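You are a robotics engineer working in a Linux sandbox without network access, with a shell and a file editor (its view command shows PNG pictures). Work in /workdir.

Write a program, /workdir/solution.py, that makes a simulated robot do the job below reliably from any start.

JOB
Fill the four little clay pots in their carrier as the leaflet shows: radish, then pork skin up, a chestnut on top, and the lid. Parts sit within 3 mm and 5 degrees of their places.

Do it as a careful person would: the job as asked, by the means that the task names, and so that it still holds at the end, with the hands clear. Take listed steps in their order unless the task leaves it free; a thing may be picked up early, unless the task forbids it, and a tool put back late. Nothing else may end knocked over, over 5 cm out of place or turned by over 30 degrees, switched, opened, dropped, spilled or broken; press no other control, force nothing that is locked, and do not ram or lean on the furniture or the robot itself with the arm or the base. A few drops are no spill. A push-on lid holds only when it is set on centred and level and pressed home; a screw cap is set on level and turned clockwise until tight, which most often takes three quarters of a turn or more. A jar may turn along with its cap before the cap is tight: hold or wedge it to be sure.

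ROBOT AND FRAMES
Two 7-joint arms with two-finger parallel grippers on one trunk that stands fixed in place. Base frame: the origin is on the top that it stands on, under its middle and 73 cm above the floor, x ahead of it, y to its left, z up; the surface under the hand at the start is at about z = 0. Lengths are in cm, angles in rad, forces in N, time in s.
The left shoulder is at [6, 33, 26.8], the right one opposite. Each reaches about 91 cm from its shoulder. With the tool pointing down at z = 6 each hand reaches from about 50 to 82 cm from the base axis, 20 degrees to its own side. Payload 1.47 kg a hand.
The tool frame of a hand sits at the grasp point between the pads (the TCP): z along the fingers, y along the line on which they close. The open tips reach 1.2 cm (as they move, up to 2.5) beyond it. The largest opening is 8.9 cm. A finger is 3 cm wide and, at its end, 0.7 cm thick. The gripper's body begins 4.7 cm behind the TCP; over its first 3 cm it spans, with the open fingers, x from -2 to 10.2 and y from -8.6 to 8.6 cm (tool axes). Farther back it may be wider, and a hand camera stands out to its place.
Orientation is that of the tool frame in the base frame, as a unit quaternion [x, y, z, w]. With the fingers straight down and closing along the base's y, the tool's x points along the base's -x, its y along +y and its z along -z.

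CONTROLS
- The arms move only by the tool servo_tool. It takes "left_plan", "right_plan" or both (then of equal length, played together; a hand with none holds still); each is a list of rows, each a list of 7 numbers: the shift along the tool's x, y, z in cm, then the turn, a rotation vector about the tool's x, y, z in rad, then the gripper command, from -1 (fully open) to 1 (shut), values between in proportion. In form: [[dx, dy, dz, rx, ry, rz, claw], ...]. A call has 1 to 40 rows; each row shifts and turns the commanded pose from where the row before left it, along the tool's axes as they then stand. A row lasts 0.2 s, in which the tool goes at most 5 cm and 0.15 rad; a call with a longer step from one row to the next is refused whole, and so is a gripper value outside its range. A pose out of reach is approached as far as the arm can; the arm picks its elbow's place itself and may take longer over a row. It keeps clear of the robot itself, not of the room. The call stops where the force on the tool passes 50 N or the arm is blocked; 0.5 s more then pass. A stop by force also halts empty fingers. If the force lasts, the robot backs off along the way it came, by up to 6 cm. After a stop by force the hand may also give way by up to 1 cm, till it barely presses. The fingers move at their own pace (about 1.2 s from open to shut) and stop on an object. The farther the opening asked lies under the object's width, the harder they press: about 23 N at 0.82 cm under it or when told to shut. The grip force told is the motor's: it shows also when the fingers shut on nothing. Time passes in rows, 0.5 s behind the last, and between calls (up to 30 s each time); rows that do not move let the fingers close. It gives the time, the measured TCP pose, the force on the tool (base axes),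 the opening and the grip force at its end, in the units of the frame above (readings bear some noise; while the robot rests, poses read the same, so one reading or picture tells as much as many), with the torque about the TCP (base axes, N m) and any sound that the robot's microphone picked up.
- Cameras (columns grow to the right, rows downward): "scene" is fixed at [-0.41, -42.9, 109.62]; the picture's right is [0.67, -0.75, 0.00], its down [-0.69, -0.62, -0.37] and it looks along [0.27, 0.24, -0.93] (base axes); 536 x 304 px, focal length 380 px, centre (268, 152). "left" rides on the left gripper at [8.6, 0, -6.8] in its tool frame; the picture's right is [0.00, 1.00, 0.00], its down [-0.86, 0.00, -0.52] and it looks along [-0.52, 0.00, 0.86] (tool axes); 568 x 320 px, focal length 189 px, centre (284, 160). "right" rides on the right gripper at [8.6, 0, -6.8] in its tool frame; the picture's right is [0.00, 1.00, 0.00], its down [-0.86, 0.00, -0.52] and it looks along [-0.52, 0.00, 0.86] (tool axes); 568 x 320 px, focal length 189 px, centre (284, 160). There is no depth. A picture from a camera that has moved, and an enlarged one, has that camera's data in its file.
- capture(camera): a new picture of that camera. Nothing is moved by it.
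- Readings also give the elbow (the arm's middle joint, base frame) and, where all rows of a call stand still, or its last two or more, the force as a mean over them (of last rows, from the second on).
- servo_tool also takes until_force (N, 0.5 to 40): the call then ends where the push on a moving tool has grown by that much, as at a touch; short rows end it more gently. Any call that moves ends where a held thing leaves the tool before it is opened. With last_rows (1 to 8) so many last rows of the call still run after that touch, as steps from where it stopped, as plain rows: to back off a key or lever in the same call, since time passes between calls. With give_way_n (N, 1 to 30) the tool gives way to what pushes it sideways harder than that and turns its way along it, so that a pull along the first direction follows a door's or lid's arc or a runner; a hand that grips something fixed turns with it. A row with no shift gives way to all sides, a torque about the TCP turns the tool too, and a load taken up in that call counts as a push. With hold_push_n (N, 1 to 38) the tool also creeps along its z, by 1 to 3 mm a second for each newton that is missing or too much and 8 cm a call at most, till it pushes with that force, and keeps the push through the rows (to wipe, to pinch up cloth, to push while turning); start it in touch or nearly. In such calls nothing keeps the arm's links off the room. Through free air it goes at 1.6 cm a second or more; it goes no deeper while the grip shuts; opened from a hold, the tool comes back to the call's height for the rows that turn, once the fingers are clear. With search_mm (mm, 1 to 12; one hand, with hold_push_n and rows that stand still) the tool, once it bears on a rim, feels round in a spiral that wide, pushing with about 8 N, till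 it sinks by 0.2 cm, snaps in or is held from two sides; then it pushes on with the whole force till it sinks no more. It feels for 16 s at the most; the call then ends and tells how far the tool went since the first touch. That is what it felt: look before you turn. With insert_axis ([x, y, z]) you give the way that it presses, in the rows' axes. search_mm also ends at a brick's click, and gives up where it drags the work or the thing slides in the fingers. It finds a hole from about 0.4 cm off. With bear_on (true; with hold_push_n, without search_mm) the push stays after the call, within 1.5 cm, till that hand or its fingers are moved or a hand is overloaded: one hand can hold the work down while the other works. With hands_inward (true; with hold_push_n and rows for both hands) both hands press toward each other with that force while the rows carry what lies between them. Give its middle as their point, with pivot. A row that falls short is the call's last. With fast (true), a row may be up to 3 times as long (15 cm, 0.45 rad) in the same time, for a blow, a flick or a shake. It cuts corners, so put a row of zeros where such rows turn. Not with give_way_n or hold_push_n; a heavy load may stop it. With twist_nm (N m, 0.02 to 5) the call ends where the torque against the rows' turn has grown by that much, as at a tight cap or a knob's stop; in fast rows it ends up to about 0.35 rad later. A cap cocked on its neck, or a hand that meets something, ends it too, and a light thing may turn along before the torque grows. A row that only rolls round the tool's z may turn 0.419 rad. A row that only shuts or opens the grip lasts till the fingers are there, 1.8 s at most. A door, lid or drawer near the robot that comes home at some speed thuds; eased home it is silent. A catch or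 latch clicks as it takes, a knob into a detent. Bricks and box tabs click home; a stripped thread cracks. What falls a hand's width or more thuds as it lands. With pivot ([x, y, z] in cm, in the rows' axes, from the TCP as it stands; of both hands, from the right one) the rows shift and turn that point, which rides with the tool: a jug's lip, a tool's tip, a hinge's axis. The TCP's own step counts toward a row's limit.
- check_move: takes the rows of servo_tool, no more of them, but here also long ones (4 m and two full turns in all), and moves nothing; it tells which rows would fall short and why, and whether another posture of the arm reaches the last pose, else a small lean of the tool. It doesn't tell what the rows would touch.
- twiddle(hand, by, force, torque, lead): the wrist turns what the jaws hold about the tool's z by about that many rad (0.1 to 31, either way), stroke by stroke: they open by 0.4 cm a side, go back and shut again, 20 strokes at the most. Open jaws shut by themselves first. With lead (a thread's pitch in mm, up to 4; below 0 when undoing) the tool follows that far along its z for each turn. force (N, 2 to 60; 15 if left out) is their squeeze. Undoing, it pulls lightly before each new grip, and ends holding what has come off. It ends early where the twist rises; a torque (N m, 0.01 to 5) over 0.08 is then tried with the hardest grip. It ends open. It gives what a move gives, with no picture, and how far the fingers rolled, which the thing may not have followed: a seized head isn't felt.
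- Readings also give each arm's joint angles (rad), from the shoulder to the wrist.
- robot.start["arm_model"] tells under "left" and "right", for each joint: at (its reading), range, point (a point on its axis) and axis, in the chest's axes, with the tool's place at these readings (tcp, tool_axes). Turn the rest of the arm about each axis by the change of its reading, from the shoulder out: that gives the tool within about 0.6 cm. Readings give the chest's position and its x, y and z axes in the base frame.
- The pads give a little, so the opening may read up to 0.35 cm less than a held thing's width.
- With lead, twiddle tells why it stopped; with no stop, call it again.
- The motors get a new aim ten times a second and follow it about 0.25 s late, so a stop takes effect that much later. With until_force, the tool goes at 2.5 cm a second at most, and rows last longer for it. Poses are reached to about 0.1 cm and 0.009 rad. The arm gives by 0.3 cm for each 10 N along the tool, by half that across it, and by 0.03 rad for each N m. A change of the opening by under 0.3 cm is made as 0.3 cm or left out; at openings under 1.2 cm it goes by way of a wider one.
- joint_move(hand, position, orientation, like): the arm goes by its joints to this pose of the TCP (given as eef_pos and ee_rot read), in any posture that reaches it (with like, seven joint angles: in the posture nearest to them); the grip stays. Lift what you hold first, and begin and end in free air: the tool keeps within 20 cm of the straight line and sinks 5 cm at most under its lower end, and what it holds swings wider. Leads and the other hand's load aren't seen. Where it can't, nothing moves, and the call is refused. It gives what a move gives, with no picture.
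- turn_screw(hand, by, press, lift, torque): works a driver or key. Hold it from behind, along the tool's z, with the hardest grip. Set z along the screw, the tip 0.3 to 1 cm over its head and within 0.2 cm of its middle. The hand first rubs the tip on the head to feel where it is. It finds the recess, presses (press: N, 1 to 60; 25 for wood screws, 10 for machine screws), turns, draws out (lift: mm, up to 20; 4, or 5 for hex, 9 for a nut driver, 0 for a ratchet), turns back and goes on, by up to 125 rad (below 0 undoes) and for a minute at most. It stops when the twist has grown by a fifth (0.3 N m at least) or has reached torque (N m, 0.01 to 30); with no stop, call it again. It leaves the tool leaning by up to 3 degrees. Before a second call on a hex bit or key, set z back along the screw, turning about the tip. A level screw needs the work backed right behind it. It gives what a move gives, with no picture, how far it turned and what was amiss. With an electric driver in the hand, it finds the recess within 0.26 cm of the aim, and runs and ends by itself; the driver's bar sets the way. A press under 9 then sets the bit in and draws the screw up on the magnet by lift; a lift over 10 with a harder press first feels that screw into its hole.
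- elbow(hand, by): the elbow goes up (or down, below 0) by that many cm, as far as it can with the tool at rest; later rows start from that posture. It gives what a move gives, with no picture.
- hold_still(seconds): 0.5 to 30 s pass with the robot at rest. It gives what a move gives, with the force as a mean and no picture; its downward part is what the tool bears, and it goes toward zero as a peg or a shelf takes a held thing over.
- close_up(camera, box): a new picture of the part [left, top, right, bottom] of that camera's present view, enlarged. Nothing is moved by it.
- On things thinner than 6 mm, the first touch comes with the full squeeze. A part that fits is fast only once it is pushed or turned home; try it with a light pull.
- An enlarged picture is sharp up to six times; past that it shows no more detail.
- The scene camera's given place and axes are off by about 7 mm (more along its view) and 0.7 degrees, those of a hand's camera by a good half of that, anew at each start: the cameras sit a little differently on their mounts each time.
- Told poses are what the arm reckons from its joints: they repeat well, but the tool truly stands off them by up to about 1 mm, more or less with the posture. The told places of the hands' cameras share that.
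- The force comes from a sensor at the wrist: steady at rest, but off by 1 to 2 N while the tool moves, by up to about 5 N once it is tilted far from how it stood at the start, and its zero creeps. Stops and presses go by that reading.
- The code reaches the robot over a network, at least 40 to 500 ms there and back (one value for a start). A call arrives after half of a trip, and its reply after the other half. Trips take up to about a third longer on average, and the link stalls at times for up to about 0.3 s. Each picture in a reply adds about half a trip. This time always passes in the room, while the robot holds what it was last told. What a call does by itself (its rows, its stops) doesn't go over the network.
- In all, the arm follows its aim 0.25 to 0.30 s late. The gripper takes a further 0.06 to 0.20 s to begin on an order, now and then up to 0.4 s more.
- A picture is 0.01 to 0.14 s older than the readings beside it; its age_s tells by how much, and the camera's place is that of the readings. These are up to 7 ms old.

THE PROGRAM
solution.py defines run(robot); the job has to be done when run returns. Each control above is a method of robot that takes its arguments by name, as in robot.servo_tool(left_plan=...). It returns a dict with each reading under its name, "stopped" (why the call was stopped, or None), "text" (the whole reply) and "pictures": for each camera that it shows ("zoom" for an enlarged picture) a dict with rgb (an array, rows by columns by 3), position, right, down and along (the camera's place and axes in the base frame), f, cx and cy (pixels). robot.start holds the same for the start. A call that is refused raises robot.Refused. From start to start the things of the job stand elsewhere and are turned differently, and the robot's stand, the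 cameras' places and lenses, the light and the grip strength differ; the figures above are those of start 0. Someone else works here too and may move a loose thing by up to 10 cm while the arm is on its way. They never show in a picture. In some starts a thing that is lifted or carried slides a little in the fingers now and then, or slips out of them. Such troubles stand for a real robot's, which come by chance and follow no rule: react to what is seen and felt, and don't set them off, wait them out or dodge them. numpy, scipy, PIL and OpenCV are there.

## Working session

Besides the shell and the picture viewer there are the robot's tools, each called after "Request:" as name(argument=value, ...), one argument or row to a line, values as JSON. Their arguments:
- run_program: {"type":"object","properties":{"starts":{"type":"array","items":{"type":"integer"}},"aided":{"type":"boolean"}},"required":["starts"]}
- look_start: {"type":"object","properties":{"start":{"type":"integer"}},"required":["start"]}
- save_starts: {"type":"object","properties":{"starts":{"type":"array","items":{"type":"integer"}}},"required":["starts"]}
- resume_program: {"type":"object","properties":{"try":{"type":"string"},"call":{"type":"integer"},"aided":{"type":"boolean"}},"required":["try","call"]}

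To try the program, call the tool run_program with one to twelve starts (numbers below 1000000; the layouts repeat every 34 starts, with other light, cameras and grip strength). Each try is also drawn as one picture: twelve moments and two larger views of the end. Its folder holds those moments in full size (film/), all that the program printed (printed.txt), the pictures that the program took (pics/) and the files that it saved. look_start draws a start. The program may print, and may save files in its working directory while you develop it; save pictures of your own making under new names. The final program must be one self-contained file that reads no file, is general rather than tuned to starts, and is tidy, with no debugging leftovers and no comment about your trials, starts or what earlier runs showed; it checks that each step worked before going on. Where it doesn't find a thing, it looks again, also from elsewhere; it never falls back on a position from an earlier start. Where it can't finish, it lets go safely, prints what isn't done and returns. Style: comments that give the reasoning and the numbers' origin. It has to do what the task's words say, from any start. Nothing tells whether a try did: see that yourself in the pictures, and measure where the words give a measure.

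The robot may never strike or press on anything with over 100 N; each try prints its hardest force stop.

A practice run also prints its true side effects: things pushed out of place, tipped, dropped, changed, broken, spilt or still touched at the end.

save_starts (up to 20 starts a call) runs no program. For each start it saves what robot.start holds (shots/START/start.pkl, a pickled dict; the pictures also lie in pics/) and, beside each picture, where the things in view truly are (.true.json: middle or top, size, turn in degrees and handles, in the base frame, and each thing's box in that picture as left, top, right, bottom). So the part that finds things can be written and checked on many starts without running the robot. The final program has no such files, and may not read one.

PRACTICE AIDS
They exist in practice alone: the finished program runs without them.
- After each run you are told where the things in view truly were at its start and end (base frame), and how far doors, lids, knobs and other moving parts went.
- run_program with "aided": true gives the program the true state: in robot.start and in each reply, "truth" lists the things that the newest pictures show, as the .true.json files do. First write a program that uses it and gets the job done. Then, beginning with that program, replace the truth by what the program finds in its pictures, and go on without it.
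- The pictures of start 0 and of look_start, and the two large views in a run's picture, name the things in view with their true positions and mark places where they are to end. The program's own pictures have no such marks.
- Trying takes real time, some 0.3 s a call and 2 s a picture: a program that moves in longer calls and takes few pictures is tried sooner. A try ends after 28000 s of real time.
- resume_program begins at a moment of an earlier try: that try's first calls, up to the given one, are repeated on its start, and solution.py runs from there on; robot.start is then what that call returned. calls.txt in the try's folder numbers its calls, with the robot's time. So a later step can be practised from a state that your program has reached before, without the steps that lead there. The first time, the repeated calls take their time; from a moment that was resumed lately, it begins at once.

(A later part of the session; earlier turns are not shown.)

```bash
cd /workdir/dev; sed -n 500,990p src/d_job.py
```

```text
            arm.back_off(hover)
            raise Setback(f"the fingers did not get hold of the {kind.name}")
        return load

    def pick(self, thing, grip, ways):
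        self.arm.load, self.origin = self.seize(thing, grip, ways), self.arm.aim
        self.loose.remove(thing)
        self.leads = [lead for lead in self.leads if lead is not thing]

    def sees_load(self, load):
        """Whether the part sits between the pads as it should."""
        arm = self.arm
        guess = Thing(load.kind, arm.T @ load.T)
        view = arm.snap(guess.middle, 4.5 if load.kind in FOOD else 6)
        seen = fit(guess, [view], [view.free], (0.5, 0.03, 0.5, 0.01, 0.15, 0.05),
                   (0.3, 0.2, 0.12, 0.1), arm.T[:3, :3])
        print("held", load.kind.name, np.round((seen.middle - guess.middle) @ arm.T[:3, :3], 2), "score %.2f" % seen.score)  # DBG
        return seen.score > 0.2 and norm(seen.middle - guess.middle) < 0.7

    # ---- setting it down

    def put(self, recess):
        arm, kind = self.arm, self.arm.load.kind
        stack, target = self.stacks[recess], self.target(kind, recess)
        top = max([CARRIER.height] + [t.T[2, 3] + t.kind.height for t in stack])
        poses, ways = self.set_downs(arm.load, target, self.terrain(stack), arm.present_twist()), []
        for T in cheapest_first(poses):
            tips = apply(T, hand_skin(round(arm.grip.width, 1)))[:, 2].min()
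            # Round a radish the fingers get only 0.8 into the pot, so it drops the rest, flat.
            end = raised(T, top - 0.7 - tips) if kind is RADISH else T
            ways.append([raised(T, top + GAP - kind.seat), end,
                         raised(T, max(top, kind.seat + kind.height) + 1 - tips)])
        way = arm.travel(ways, self.terrain())
        if way is None:
            raise OutOfReach(f"found no way to bring the {kind.name} to its place")
        hover, end, clear = way
        if (kind, recess) not in self.alarms and not self.carrier_stays([arm.snap()]):
            self.alarms.add((kind, recess))
            self.doubt = True
            raise Setback("the carrier is not where it was")
        # Food is let go 1 mm up, so as not to shove what it lies on; clay goes on till it bears.
        height, step = (0.1, 0.25) if kind in FOOD else (-0.5, 0.12)
        touched = arm.feel(raised(end, height), step, 3)
        print("touch", touched, np.round(arm.T[:3, 3] - end[:3, 3], 2))  # DBG
        if arm.T[2, 3] > end[2, 3] + 1.0:
            # Round food it may be the fingers that bear on the pot.  Clay has slid in the grip
            # and stands on something: it is safer let go than lifted again.
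            self.doubt = True
            if kind in FOOD:
                arm.straight(hover)
            else:
                arm.lost, arm.load = arm.carried(), None
            raise Setback(f"the {kind.name} met something on its way down")
        off = (end - arm.T)[:3, 3] * (1, 1, 0)
        if not touched and 0.08 < norm(off) < 0.3:      # the arm may stop 0.15 beside its aim
            arm.play([pose(off) @ arm.aim])
            print("nudge %.3f %.3f" % (norm(off), apart(end, arm.T)))  # DBG
        arm.load = None
        self.register(Thing(kind, target))
        arm.jaws(arm.grip.release)
        arm.back_off(clear)

    def put_back(self):
        """Sets the load down where it came from, or, failing that, right below."""
        arm = self.arm
        origin, self.origin = self.origin, None
        if origin is not None and arm.travel([[raised(origin, 2.5), origin]], self.terrain()):
            arm.feel(raised(origin, -0.3), 0.15, 3)
        else:
            foot = apply(arm.T @ arm.load.T, arm.load.kind.points)[:, 2].min()
            arm.feel(raised(arm.aim, -foot - 0.3), 0.2, 3)
        thing, arm.load = arm.carried(), None
        self.register(thing)
        self.mishaps.append(thing)
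        arm.jaws(arm.grip.release)

    def register(self, thing):
        """Notes a part that has been let go: in its place if it is near one, else as loose."""
        for recess in self.waiting(thing.kind):
            if apart(thing.T, self.target(thing.kind, recess)) < 1.5:
                self.stacks[recess].append(thing)
                return self.unchecked.append(recess)
        self.loose.append(thing)

    def after_slip(self):
        """The part may have fallen into its place, or have jolted what was near."""
        arm = self.arm
        lost, arm.lost = arm.lost, None
        near = [i for i in range(4) if apart(lost.T, self.target(POT, i)) < 9]
        self.measured -= set(itertools.product(self.arms, near))
        self.recheck(near)
        below = [i for i in self.waiting(lost.kind) if apart(lost.T, self.target(POT, i)) < 5]
        if below:
            self.stacks[below[0]].append(Thing(lost.kind, self.target(lost.kind, below[0])))
            self.unchecked = below + [i for i in self.unchecked if i not in below]
            self.mishaps.append(lost)
        else:
            self.lose(lost)
        arm.jaws(arm.grip.release)      # shut fingers could hook a pot's wall
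        arm.back_off(raised(arm.aim, 7))

    # ---- a part that has gone astray

    def look_round(self, point, radius):
        """Enlarged pictures from above and from three sides."""
        arm, distance = self.arm, 14 + radius / 2
        views = self.view_from(self.camera_poses(point, FROM_ABOVE, distance), point, radius)
        for twist in (1.1, PI, 2 * PI - 1.1)[::1 if arm.present_twist() < PI else -1]:
            headings = arm.bearing(point) + twist + np.array([0, 0.4, -0.4])
            poses = self.camera_poses(point, ASLANT, distance, headings)
            views += self.view_from(poses, point, radius)
        if len(views) < 2:
            raise OutOfReach("found no way to look round a lost part")
        return views

    def search(self, lead):
        """The part as it lies now, in whatever attitude, if it is near where it was last seen."""
        kind, known = lead.kind, [t for t in self.loose if apart(t.T, lead.T) > 1.5]
        self.loose = list(known)
        self.detect(self.wide_view(lead.middle, 28), kind)
        news = [t for t in self.loose if apart(t.T, lead.T) < 18
                and not any(old.kind is t.kind and apart(old.T, t.T) < 2 for old in known)]
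        self.loose = [t for t in self.loose if t not in news]       # they may be bits of it
        hints = sorted((t for t in news if t.kind is kind), key=lambda t: -t.score)[:2]
        terrain = self.terrain()
        for hint, spread in [(t, 3) for t in hints] + [(lead, 7)]:
            point = hint.middle
            point[2] = terrain.under(point, 2.0).clip(0, 7) + kind.middle[2]
            views = self.look_round(point, spread + kind.radius)
            masks = [view.free.copy() for view in views]
            for (view, free), other in itertools.product(zip(views, masks), self.loose):
                view.paint(free, apply(other.T, other.kind.points), 0.4)
            guesses = candidates(kind, point, spread, views, masks, terrain)
            thing = locate_toppled(guesses, views, self.things())
            print("search", show(hint), show(thing), thing.extent)  # DBG
            if thing.score > kind.sure - 0.2:
                views += self.look(thing, ASLANT, FROM_ABOVE)
                thing = locate_toppled([thing] + guesses[:4], views, self.things())
                print("closer", show(thing), thing.extent)  # DBG
            if thing.score > kind.sure - 0.08:
                self.loose = [t for t in self.loose if norm(t.middle - thing.middle) > kind.radius]
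                return thing
        return None

    def grabs(self, thing):
        """A grip and its ways to take a thing however it lies, such that it can be stood up."""
        arm, kind, terrain, found = self.arm, thing.kind, self.terrain([thing]), []
        whim = self.whim(thing)
        floor = min(apply(thing.T, kind.points)[:, 2].min(), TRAY)      # it may lie on a tray
        for grip in kind.grips:
            frame, yaws = thing.T, grip.yaws
            if kind is CHESTNUT:    # nearly a ball: the jaws may close on it along any level line
                frame, yaws = pose(thing.middle - (0, 0, 0.8)), range(0, 360, 15)
            # Near the top, leaning pads only reach a thing with their lower part.
            for yaw, pitch, aside, deeper in itertools.product(
                    yaws, np.radians(range(-180, 180, 10)), (0, 0.8, -0.8), (0, 0.7)):
                T = frame @ grip.hold(yaw, pitch, aside, deeper)
                if T[2, 2] > -0.45 or abs(T[2, 1]) > 0.6 \
                        or not self.room(T, grip.opening, terrain, floor + 0.1):
                    continue
                room = min(self.room(T @ pose((0, 0, -back)), grip.opening, terrain)
                           for back in (0, 3, 7))
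                if room:
                    hold = inverse(thing.T) @ T
                    lean = upright_lean(inverse(hold))
                    tilt_left = tilt_of(pointing(0, np.clip(lean, *LEANS)) @ hold[:3, :3].T)
                    cost = 4 * tilt_left + 0.5 * abs(lean) + np.arccos(-T[2, 2]) \
                        + 2 * abs(T[2, 1]) + abs(aside) - deeper + 0.3 / room + arm.strain(T)
                    found.append((cost + whim(), (grip, hold)))
        sound = (entry for entry in cheapest_first(found) if goes_round(kind, *entry))
        sound = list(itertools.islice(sound, 40))
        if not sound:
            raise OutOfReach(f"the fingers find no room round the {kind.name}")
        best = sound[0][0]
        return best, [[thing.T @ hold @ pose((0, 0, -7)), thing.T @ hold]
                      for grip, hold in sound if grip is best]

    def bare_spots(self, thing, near):
        """Places for a thing where the pictures show nothing else than the top, 2.5 all round it.
        They lie within 28 of the carrier's line, to keep the hand off other people's things."""
        arm, y, radius = self.arm, self.carrier.T[1, 3], thing.kind.radius + 2.5
        places = grid(np.arange(14, self.leaflet[0] - 12), np.arange(y - 28, y + 28), (0,))
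        terrain = self.terrain([thing])
        places = places[terrain.under(places, radius) == 0]
        # The arm leans its hand best about 38 from the shoulder, and needs room for it.
        # What rolls in among the robot's feet may be out of its reach.
        costs = norm(places - near) + 2 * abs(norm((places - arm.shoulder)[:, :2]) - 38) \
            + 3 * sum(terrain.under(places, margin).clip(0, 8) for margin in (7.0, 11.0)) \
            + 3 * np.maximum(26 - places[:, 0], 0)
        places = places[np.argsort(costs)]
        discs = places[:, None] + np.vstack([ring(k * radius / 5, 0, 16) for k in range(1, 6)])
        bare, seen = np.zeros((2, len(places)), bool)
        for _ in range(3 if len(places) else 0):
            for view in self.wide_view(places[np.argmin(seen)], 30):
                others = np.ones_like(view.free)
                view.paint(others, apply(thing.T, thing.kind.points), 0.4)
                pixels = view.project(discs)
                tone = norm(sample(view.tones, pixels) * TONE_WEIGHTS * (1, 1, 0.3))
                bare |= ((tone * sample(others, pixels) < 0.2) & view.sees(pixels)).mean(1) > 0.95
                seen |= view.sees(pixels).all(1)
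            if bare.any():
                return places[bare][::3][:12]
        raise OutOfReach("found no bare place on the top")

    def set_aside(self, thing, grip, ways, near):
        """Sets a part on the bare top, as nearly upright as the hand can lean.  It falls onto
        its foot from there; one that lay upside down has to be taken a second time."""
        arm, kind = self.arm, thing.kind
        spots = self.bare_spots(thing, near)
        self.pick(thing, grip, ways)
        wanted, terrain, found = upright_lean(arm.load.T), self.terrain(), []
        print("aside", show(thing), "pitch %.2f" % wanted, spots[0])  # DBG
        for (rank, spot), heading, share in itertools.product(
                enumerate(spots), HEADINGS[::2], (1, 0.7)):
            R = pointing(heading, share * np.clip(wanted, *LEANS))
            T = pose(spot - R @ arm.load.middle, R)
            T = raised(T, -apply(T, arm.cloud())[:, 2].min())
            way = [raised(T, 3), raised(T, 0.1), raised(T, 0.5) @ pose((0, 0, -7))]
            if all(self.room(stop, grip.opening, terrain) > 0.2 for stop in way):
                cost = 0.3 * abs(arm.twist(T) - arm.present_twist()) + arm.strain(way[2]) \
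                    + 0.1 * rank + 8 * (1 - share) * abs(wanted)
                found.append((cost, way))
        way = arm.travel(cheapest_first(found), terrain)
        if way is None:
            raise OutOfReach(f"found no way to set the {kind.name} down")
        arm.feel(way[1], 0.2, 3)
        thing, arm.load = arm.carried(), None
        self.loose.append(thing)
        self.lose(thing)
        arm.jaws(grip.opening)
        arm.back_off(way[2])

    def retrieve(self):
        """Finds a lost part, and sees to it that it stands upright where it can be taken."""
        thing = self.search(self.leads[-1])
        self.leads.pop()
        if thing is None:
            return
        self.loose.append(thing)
        if tilt_of(thing.T) < 0.12 and thing.T[2, 3] < CARRIER.height + 0.3:
            thing.T = pose(thing.T[:3, 3], about_z(yaw_of(thing.T)))
            return
        self.lose(thing)        # till it is in the hand
        try:
            self.set_aside(thing, *self.grabs(thing), thing.T[:3, 3])
        except Setback as setback:
            self.duds.append((thing, type(setback)))
            raise

    # ---- checking and correcting

    def measure_pot(self, recess, views, least):
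        old = self.stacks[recess][0]
        pot = refit_pot(old, views, self.masks(views, old))
        print("pot", show(old), show(pot))  # DBG
        if pot.score > least:
            old.T = pot.T
            self.measured.add((self.arm.side, recess))
        return pot.score > least

    def look_into(self, recess):
        views = self.look(Thing(POT, raised(self.stacks[recess][0].T, 2)), FROM_ABOVE, spare=0)
        if not self.measure_pot(recess, views, 0.5):
            self.doubt = True
            raise Setback("a pot is not where it was")
        return views

    def inspect(self, recess):
        """The top part of a stack as it really lies, whether it is seated, and the pictures."""
        guess = self.stacks[recess][-1]
        kind = guess.kind
        if kind in FOOD:
            views = self.look_into(recess)
            thing = refit(guess, views, self.masks(views, guess), (1, 1, 1.5, 0.004, 0.004, 0.3))
            print("raw", show(thing))  # DBG
            # One picture tells the distance badly: go along the line of sight to the known height.
            sight = apply(thing.T, (0, 0, kind.height)) - views[0].camera[:3, 3]
            thing.T[:3, 3] += sight * (kind.seat - thing.T[2, 3]) / sight[2]
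            if looks_red(thing, views[0]) != (kind is PORK):    # then it is what lies below
                thing.score = 0
        else:
            views = self.look(guess, ASLANT, FROM_ABOVE)
            thing = refit(guess, views, self.masks(views, guess), ANY_WAY)
        level = tilt_of(thing.T) < TILT_LIMIT and abs(thing.T[2, 3] - kind.seat) < 0.25
        if kind is LID and level:
            self.measure_pot(recess, views, 0.65)       # little shows of it: only a good fit counts
        return thing, level, views

    def askew(self, recess):
        """Whether a pot should be set right, since all else is built on it.  Two tries will do."""
        stack, target = self.stacks[recess], self.target(POT, recess)
        limit = 0.18 if stack[-1].kind is LID else 0.13
        print("potoff %d %.2f %.1f" % (len(stack), apart(stack[0].T, target), np.degrees(stack[0].turn_to(target))))  # DBG
        return self.corrections[POT, recess, len(stack)] < 2 and (
            apart(stack[0].T, target) > limit or abs(stack[0].turn_to(target)) > np.radians(2))

    def align(self, recess):
        """Turns and slides a pot in its recess, with all that is in it."""
        arm, stack, grip = self.arm, self.stacks[recess], POT.grips[0]
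        pot, target = stack[0], self.target(POT, recess)
        self.corrections[POT, recess, len(stack)] += 1
        load = self.seize(pot, grip, self.grasps(pot))
        goal = pose(np.r_[target[:2, 3], pot.T[2, 3]], about_z(pot.turn_to(target)) @ pot.T[:3, :3])
        try:
            arm.feel(goal @ inverse(load.T), 0.05, 8)
        finally:
            moved = arm.T @ load.T @ inverse(pot.T)
            for thing in stack:
                thing.T = moved @ thing.T
            print("ALIGN", show(pot), np.round((pot.T - goal)[:3, 3], 2), "%.1f" % np.degrees(pot.turn_to(goal)))  # DBG
            arm.jaws(grip.release)
            arm.back_off(raised(arm.aim, 5))

    def drag(self, thing, target):
        """Open fingers cannot get round radish or pork in the pot, but shut ones can push on
        its top with 4 N and slide it along."""
        arm, kind = self.arm, thing.kind
        terrain = self.terrain()
        tip = apply(thing.T, (0, 0, kind.height + 2.45))
        poses = [pose(tip, pointing(heading)) for heading in np.r_[heading_of(arm.aim), HEADINGS]]
        poses = [T for T in poses if abs(arm.twist(T) - PI) < PI - 0.6 and not arm.cramp(T)]
        arm.opening = 0
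        way = arm.travel([[raised(T, 11.5 - tip[2]), T] for T in poses], terrain)
        if way is None:
            raise OutOfReach(f"found no way to push the {kind.name}")
        hover, contact = way
        arm.jaws(0)
        if not arm.feel(raised(contact, 0.5), 0.5, 3) and arm.feel(raised(contact, -0.4), 0.08, 2):
            start, shift = arm.aim, (target - thing.T)[:3, 3] * (1, 1, 0)
            shift *= 1 + 0.09 / max(norm(shift), 0.15)      # arm and pads give by about 1 mm
            angle = thing.turn_to(target)
            shares = np.clip(np.arange(-2, 9) / 6, 0, 1)     # at rest first, till the push is there
            arm.play([pose(start[:3, 3] + s * shift, about_z(s * angle) @ start[:3, :3])
                      for s in shares], hold_push_n=4)
        arm.back_off(raised(arm.aim, hover[2, 3] - arm.aim[2, 3]))

    def settle(self, recess):
        """Measures the top part of a stack, and accepts it or corrects it."""
        stack = self.stacks[recess]
        thing, level, views = self.inspect(recess)
        kind = thing.kind
        if thing.score < kind.sure - 0.1:
            print("missing", show(thing))  # DBG
            self.unchecked.remove(recess)
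            self.lose(stack.pop())
            raise Setback(f"the {kind.name} is not in its place")
        stack[-1] = thing
        if level and self.askew(recess):
            return self.align(recess)
        target, tries = self.target(kind, recess), (kind, recess, len(stack))
        homes = [self.target(POT, recess), stack[0].T][kind is LID:]
        shift, angle = max(apart(thing.T, home) for home in homes), abs(thing.turn_to(target))
        good = level and shift < SHIFT_LIMITS[kind] and angle < TURN_LIMIT
        print("placed", show(thing), "shift %.2f yaw %.1f" % (shift, np.degrees(angle)), "" if good else "CORRECT")  # DBG
        if good or self.corrections[tries] >= 5:
            if not good:
                print(f"A {kind.name} stays {shift:.2f} cm and {angle:.3f} rad off its place.")
            self.unchecked.remove(recess)
            self.measured.add((self.arm.side, recess))
            return
        self.corrections[tries] += 1
        if kind in (RADISH, PORK):
            return self.drag(thing, target)
        self.unchecked.remove(recess)
        self.loose.append(stack.pop())
        try:
            self.pick(thing, kind.grips[0], self.grasps(thing, views, recess))
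        except Setback:
            self.loose.remove(thing)
            self.register(thing)
            raise
        self.put(recess)

    # ---- the whole

    def bring(self, thing, views):
        """Puts a loose part in its place; or, after failures, to where that will be easier."""
        kind, grip = thing.kind, thing.kind.grips[0]
        # The farthest recess first, so that nothing has to be carried past finished work.
        recesses = sorted(self.waiting(kind), key=lambda i: -apart(self.target(kind, i), thing.T))
        for recess in recesses:
            ways = self.grasps(thing, views, recess)
            if ways:
                break
        if self.failures(thing, OutOfReach) > 2 * bool(ways):       # one arm hands it to the other
            ways = self.grasps(thing, views)
            self.set_aside(thing, *((grip, ways) if ways else self.grabs(thing)), BETWEEN_ARMS)
        elif self.failures(thing, Setback) > 1:                     # its usual grip does not work
            self.set_aside(thing, *self.grabs(thing), thing.T[:3, 3])
        else:
            self.pick(thing, grip, ways)
            self.put(recess)

    def place(self, kind):
        guess = self.find_part(kind)
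        for recess in self.waiting(kind):
            if kind is not POT and (self.arm.side, recess) not in self.measured:
                self.look_into(recess)
                self.recheck([recess] * bool(self.askew(recess)))
        if self.unchecked:
            return
        try:
            self.bring(*self.examine(guess))
        except Setback as setback:
            self.duds.append((guess, type(setback)))
            raise

    def take_handy_arm(self):
        """Pots and radish lie to the left, the rest to the right."""
        self.take_arm("left" if (self.kind in (POT, RADISH)) != self.swap_arms else "right")

    def step(self):
        """Does the most urgent thing.  False when there is nothing left to do."""
        fresh = [arm for arm in self.arms.values() if arm.saw_carrier is None]
        if self.arm.lost:
            self.after_slip()
        elif self.arm.load:
            self.put_back()
        elif self.leaflet is None:
            self.find_station()
        elif self.doubt:
            self.check_carrier()
        elif fresh:
            self.take_arm(fresh[0].side)
            self.calibrate()
        elif self.leads:
            self.take_handy_arm()
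            self.retrieve()
        elif self.unchecked:
            self.take_handy_arm()
            self.settle(self.unchecked[0])
        elif self.next_kind():
            self.kind = self.next_kind()
            print("==", self.kind.name, self.robot.n, self.robot.time)  # DBG
            self.take_handy_arm()
            self.place(self.kind)
        else:
            return False
        return True

    def progress(self):
        return sum(map(len, self.stacks)) - len(self.unchecked)

    def work(self):
        """Goes on till all is done, or till 30 steps have been taken with no part gained."""
        best, steps = 0, 0
        while steps < 30:
            try:
                if not self.step():
                    return
            except self.setbacks as setback:
                print("SETBACK", self.robot.n, end=" ")  # DBG
                __import__("traceback").print_exc(file=__import__("sys").stdout) if not isinstance(setback, Setback) else 0  # DBG
                print("Trying again:", setback)
                self.swap_arms ^= isinstance(setback, OutOfReach)
            steps += 1
            if self.progress() > best:
                best, steps, self.swap_arms = self.progress(), 0, False

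    def leave(self):
        """Sets down what is still held and takes the hand away."""
        for action in (self.put_back, self.put_back, self.park):
            try:
                if self.arm.load or action == self.park:
                    action()
            except self.setbacks as setback:
                print("Held up:", setback)

    def report(self):
        done = [len(stack) - (i in self.unchecked) for i, stack in enumerate(self.stacks)]
        for level, kind in enumerate(STEPS):
            missing = sum(count <= level for count in done)
            if missing:
                print(f"Not done: {missing} of the 4 places still lack their {kind.name}.")
        if self.progress() == 4 * len(STEPS):
            print("All four pots are filled and lidded.")
        print("done", [len(s) for s in self.stacks], "time", self.robot.time)  # DBG


def run(robot):
    job = Job(robot)
    try:
        job.work()
    finally:
        job.leave()
        job.report()
```

```bash
cd /workdir; ls runs | tail -20; grep -h "^gripped" runs/04[0-8]_*/printed.txt | awk '$2!="pot" && $2!="lid" {print $2, $3, $4}' | sort -k1,1 -k3,3n | awk '{a[$1]=a[$1]" "$2"/"$3} END{for(k in a) print k, a[k]}'
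```

```text
040_start67
041_start60
042_start37
043_start34
043_start35
043_start36
043_start39
044_start39
045_start38
045_start46
046_start38
047_start38
048_start35
048_start40
048_start41
048_start42
048_start44
048_start45
048_start47
048_start48
```

```bash
cd /workdir/dev; sed -n 120,185p src/c_motion.py
```

```text
            return reply[f"{self.side}_{name}"]

        self.T = pose(reading("eef_pos"), Rotation.from_quat(reading("ee_rot")).as_matrix())
        self.width, self.pinch = reading("width"), reading("finger_force")
        self.joints, self.elbow = np.array(reading("joint angles")), np.array(reading("elbow"))
        # Rows go on from the pose last commanded, which the arm holds to about 0.5 mm.
        self.aim = self.T
        if aim is not None:
            off, twist = aim[:3, 3] - self.T[:3, 3], turn_vector(self.T[:3, :3].T @ aim[:3, :3])
            self.aim = pose(self.T[:3, 3] + off * 0.06 / max(norm(off), 0.06),
                            self.T[:3, :3] @ turn(twist * 0.005 / max(norm(twist), 0.005)))

    # The wrist lies 24.7 behind the TCP, and the forearm ends 7.6 beside it.  Upper arm and
    # forearm span 64.9 when straight and 13.1 when folded; a little less with the elbow swung out.
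    # The last joint cannot turn the heading through the arm's own bearing.

    def wrist(self, T):
        return T[..., :3, 3] - 24.7 * T[..., :3, 2] - self.shoulder

    def bearing(self, points):
        return np.arctan2(points[..., 1] - self.shoulder[1], points[..., 0] - self.shoulder[0])

    def twist(self, T):
        x, y, _ = self.wrist(T)
        return (heading_of(T) - np.arctan2(y, x)) % (2 * PI)

    def span(self, T):
        wrist = self.wrist(T)
        along = np.sum(wrist * T[..., :3, 2], -1)
        return np.hypot(np.sqrt(np.maximum(norm(wrist) ** 2 - along ** 2, 0)) - 7.6, along)

    def cramp(self, T):
        """By how much a pose is too near for the arm to take it with its elbow up."""
        return np.maximum(np.maximum(15 - self.span(T), 19 - norm(self.wrist(T)[..., :2])), 0)

    def strain(self, T):
        """A cost for poses near the limits, where a small error may make them impossible."""
        return 0.9 * self.cramp(T) + 6 * max(abs(self.twist(T) - PI) - (PI - 0.6), 0)

    def in_range(self, poses, slack=1.2):
        return np.all((self.cramp(poses) < 5 + slack) & (self.span(poses) < 63.3 + slack))

    def reaches(self, T):
        """A goal leaves some slack, so that there is always a way up and out of it."""
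        return self.in_range(T, 0) and abs(self.twist(T) - PI) < PI - 0.2

    def present_twist(self):
        roll = PI + self.sense * self.joints[6]
        return roll + wrap(self.twist(self.aim) - roll)

    def cloud(self):
        points = hand_skin(round(self.width, 1))
        if self.load:
            points = np.vstack([points, apply(self.load.T, kind_skin(self.load.kind))])
        return points

    def curve(self, start, twist, goal, via):
        """Poses from start to goal, bent toward `via`, the wrist turning within its range."""
        ends = np.array([start, goal])
        wrists = self.wrist(ends)
        bearings = self.bearing(ends[:, :3, 3])
        aside = wrap(np.arctan2(wrists[:, 1], wrists[:, 0]) - bearings)
        offsets = (twist, self.twist(goal)) + aside
        a, b = ends[:, :3, 3]
        via = np.r_[via, (a[2] + b[2]) / 2]
        lean, last = (about_z(-heading_of(T)) @ T[:3, :3] for T in ends)
```

```bash
cd /workdir; grep -h "gripped" runs/04[0-8]_*/printed.txt | head -3; grep -h "gripped" runs/0[34]*_*/printed.txt | sed 's/.*gripped/gripped/' | awk '$2!="pot" && $2!="lid" {print $2, $3, $4}' | sort -k1,1 -k3,3n | awk '{a[$1]=a[$1]" "$2"/"$3} END{for(k in a) print k, a[k]}'; ls runs/048_start47; head -5 runs/048_start47/calls.txt
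```

```text
calls.txt
film
film.png
log.pkl
log.txt
pics
printed.txt
solution.py
states.pkl
1 1.6 s servo_tool
2 3.1 s servo_tool
3 3.6 s check_move
4 7.8 s servo_tool
5 8.3 s check_move
```

```bash
cd /workdir; cat runs/04[0-8]_*/log.txt | grep  "gripped" | sed 's/.*gripped/gripped/' | awk '$2!="pot" && $2!="lid" {print $2, $3, $4}' | sort -k1,1 -k3,3n | awk '{a[$1]=a[$1]" "$2"/"$3} END{for(k in a) print k, a[k]}'; cat dev/debug.py | head -80
```

```text
pork  2.51/0.0 3.33/2.9 3.33/3.4 3.33/3.4 3.31/3.7 3.31/3.7 3.33/3.7 3.35/3.7 3.32/3.8 3.33/3.8 3.31/3.9 3.33/3.9 3.31/4.0 3.31/4.0 3.33/4.0 3.33/4.0 3.33/4.0 3.31/4.1 3.32/4.1 3.33/4.1 3.33/4.1 3.33/4.1 3.32/4.2 3.33/4.2 3.33/4.3 3.33/4.3 3.33/4.3 3.33/4.3 3.32/4.4 3.33/4.4 3.31/4.5 3.31/4.5 3.32/4.5 3.31/4.6 3.31/4.6 3.33/4.6 3.33/4.6 3.33/4.6 3.31/4.7 3.31/4.7 3.33/4.7 3.33/4.7 3.33/4.7 3.32/4.8 3.33/4.8 3.33/4.8 3.33/4.8 3.31/4.9 3.33/4.9 3.32/5.0 3.33/5.0 3.31/5.1 3.31/5.1 3.32/5.1 3.33/5.1 3.33/5.1 3.33/5.1 3.33/5.2 3.33/5.2 3.33/5.2 3.31/5.3 3.31/5.3 3.32/5.3 3.32/5.3 3.33/5.3 3.31/5.4 3.32/5.4 3.33/5.4 3.33/5.4 3.33/5.5 3.33/5.5 3.33/5.5 3.29/5.6 3.31/5.6 3.31/5.6 3.31/5.7 3.32/5.8 3.28/5.9 3.29/5.9 3.29/5.9 3.31/6.0 3.33/6.6 3.31/6.9 3.29/7.0
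radish  4.12/2.9 4.12/2.9 4.16/2.9 4.16/2.9 4.17/3.0 4.14/3.1 4.14/3.1 4.16/3.1 4.15/3.2 4.16/3.2 4.16/3.2 4.16/3.2 4.17/3.2 4.12/3.3 4.16/3.3 4.21/3.3 4.16/3.4 4.16/3.4 4.16/3.4 4.16/3.4 4.16/3.4 4.16/3.4 4.17/3.4 4.12/3.5 4.16/3.5 4.16/3.5 4.17/3.5 4.17/3.5 4.16/3.6 4.19/3.6 4.19/3.6 4.2/3.6 4.14/3.7 4.2/3.7 4.2/3.7 4.22/3.7 4.16/3.8 4.17/3.8 4.21/3.8 4.15/3.9 4.15/3.9 4.16/3.9 4.16/3.9 4.15/4.0 4.16/4.0 4.2/4.0 4.2/4.0 4.2/4.0 4.16/4.1 4.17/4.1 4.19/4.1 4.2/4.1 4.16/4.2 4.16/4.2 4.16/4.2 4.2/4.2 4.2/4.2 4.16/4.3 4.16/4.3 4.16/4.3 4.16/4.3 4.2/4.3 4.21/4.3 4.21/4.3 4.19/4.4 4.19/4.4 4.2/4.4 4.13/4.5 4.2/4.5 4.21/4.5 4.16/4.9 4.19/5.2 4.2/5.2 4.2/5.2 4.2/5.5 4.16/5.6 4.19/5.7 4.15/6.0 4.15/6.1 4.15/6.3 4.2/7.4 4.12/8.4 4.12/8.8 4.13/10.3 4.13/10.3 4.16/10.5 4.17/11.0 4.16/11.5 4.15/13.1 4.13/14.9 4.13/15.4
chestnut  2.6/2.9 2.84/3.0 2.85/3.0 2.83/3.1 2.82/3.2 2.83/3.2 2.85/3.2 2.56/3.4 2.6/3.4 2.56/3.5 2.59/3.5 2.59/3.5 2.6/3.5 2.56/3.6 2.56/3.7 2.56/3.7 2.6/3.7 2.6/3.8 2.61/3.8 2.6/3.9 2.6/3.9 2.61/3.9 2.81/3.9 2.59/4.0 2.64/4.0 2.59/4.1 2.6/4.1 2.64/4.1 2.57/4.2 2.61/4.2 2.6/4.3 2.6/4.4 2.6/4.4 2.59/4.5 2.6/4.5 2.61/4.5 2.61/4.5 2.59/4.6 2.6/4.6 2.61/4.6 2.61/4.6 2.61/4.6 2.64/4.6 2.6/4.8 2.59/4.9 2.6/4.9 2.61/4.9 2.59/5.0 2.6/5.0 2.6/5.0 2.59/5.1 2.59/5.1 2.6/5.2 2.61/5.2 2.59/5.3 2.59/5.3 2.6/5.3 2.6/5.3 2.59/5.4 2.59/5.4 2.6/5.4 2.57/5.5 2.59/5.5 2.64/5.5 2.64/5.5 2.59/5.6 2.59/5.6 2.62/5.6 2.93/5.6 2.59/5.7 2.59/5.8 2.6/5.8 2.6/5.9 2.59/6.1 2.6/6.1 2.36/6.2 2.6/6.2 2.64/6.2 2.57/6.3 2.59/6.3 2.56/6.4 2.6/6.4 2.6/6.5 2.56/6.7 2.39/6.8 2.64/6.8 2.59/7.1 2.64/7.1 2.68/7.1 2.59/7.2 2.64/7.4 2.59/7.5 2.59/7.5 2.81/7.5 2.59/7.6 2.83/7.6 2.59/7.8 2.85/7.9 2.79/8.0 2.83/8.3 2.8/8.8 2.83/9.0 2.79/9.3 2.61/9.5 2.79/9.6 2.83/9.8 2.79/10.0 2.85/10.1 2.84/10.5 2.83/10.7 2.82/11.0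 2.76/11.2 2.85/11.2 2.83/11.6 2.79/12.1 2.83/12.1 2.83/12.7 2.8/14.8 2.8/15.6


# ================= dev only
import pickle as _pk, time as _time
_LOG = []; _REAL = {}; _TRUTH = {}
_snap = Arm.snap
class _Spy:
    def __init__(s, r): s._r = r; s.start = r.start; s.Refused = r.Refused; s.n = 0; s.last = None; s.time = 0
    def __getattr__(s, name):
        f = getattr(s._r, name)
        def call(**kw):
            s.n += 1; t0 = _time.time(); r = f(**kw); _REAL[name] = _REAL.get(name, 0) + _time.time() - t0; s.last = r; s.time = r.get('time_s', s.time)
            if name == 'check_move' and 'every row is in reach' not in r['text']: print('   CHECK', s.n, r['text'][:260].replace('\n', ' '))
            if name == 'servo_tool' and r['stopped']: print('   STOP', s.n, r['stopped'][:150], r['left_force'], r['right_force'])
            if name == 'servo_tool' and ('ound' in r['text']): print('   SOUND', s.n, [l for l in r['text'].split('\n') if 'ound' in l])
            return r
        return call
def _snap2(self, point=None, radius=None):
    v = _snap(self, point, radius); r = self.robot.last
    pic = list(r['pictures'].values())[0]
    v.n = self.robot.n; print('   pic', v.n, 'elbow', np.round(self.elbow)) if self.elbow[2] < 42 else 0; v.truth = r.get('truth')
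    _LOG.append(dict(n=v.n, side=self.side, pic={k: pic[k] for k in pic if k != 'rgb'}, T=self.T, width=self.width, mount=self.mount, wood=self.wood,
                     point=point, truth=v.truth, things=[(t.kind.name, t.T.copy(), t.score) for t in _JOB[0].things()],
                     load=self.load and (self.load.kind.name, self.load.T), leaflet=_JOB[0].leaflet, stacks=[len(s) for s in _JOB[0].stacks]))
    return v
Arm.snap = _snap2
_JOB = []
_init = Job.__init__
def _init2(self, robot):
    _init(self, robot); _JOB[:] = [self]
Job.__init__ = _init2
def show(t): return '%s(%.2f,%.2f,%.2f|%.0f t%.0f s%.2f)' % (t.kind.name, *t.T[:3, 3], np.degrees(yaw_of(t.T)), np.degrees(tilt_of(t.T)), t.score)
_run = run
def run(robot):
    t0 = _time.time()
    import sys, io
    out = sys.stdout; buf = open('log.txt', 'w'); sys.stdout = buf
    try: _run(_Spy(robot))
    except Exception:
        import traceback; traceback.print_exc(file=buf)
    finally:
        buf.write('real %s cpu %.0f\n' % ({k: round(v) for k, v in _REAL.items()}, _time.process_time()))
        sys.stdout = out; buf.close(); _pk.dump(_LOG, open('log.pkl', 'wb'))
        L = open('log.txt').read().strip().split('\n')
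        print(L[-2][:150], '| real %.0f s' % (_time.time() - t0))
def _freeze(job):
    ids = {}
    def enc(x):
        if isinstance(x, Thing): return ('T', ids.setdefault(id(x), len(ids)), x.kind.name, x.T.tolist(), float(x.score))
        if isinstance(x, Kind): return ('K', x.name)
        if isinstance(x, Grip): return None
        if isinstance(x, type): return ('Y', x.__name__)
        if isinstance(x, Arm): return ('A', x.side)
        if isinstance(x, np.ndarray): return ('N', x.tolist())
        if isinstance(x, np.generic): return x.item()
        if isinstance(x, Counter): return ('C', [(enc(k), v) for k, v in x.items()])
        if isinstance(x, dict): return ('D', [(k, enc(v)) for k, v in x.items() if k not in ('robot', 'arms', 'setbacks')])
        if isinstance(x, (list, tuple, set)): return (type(x).__name__, [enc(v) for v in x])
        return x
    return enc(dict(job=job.__dict__, left=job.arms['left'].__dict__, right=job.arms['right'].__dict__))
_STATES = {}
_step = Job.step
def _step2(self):
    _STATES[self.robot.n] = _freeze(self); _pk.dump(_STATES, open('states.pkl', 'wb'))
    return _step(self)
Job.step = _step2
```

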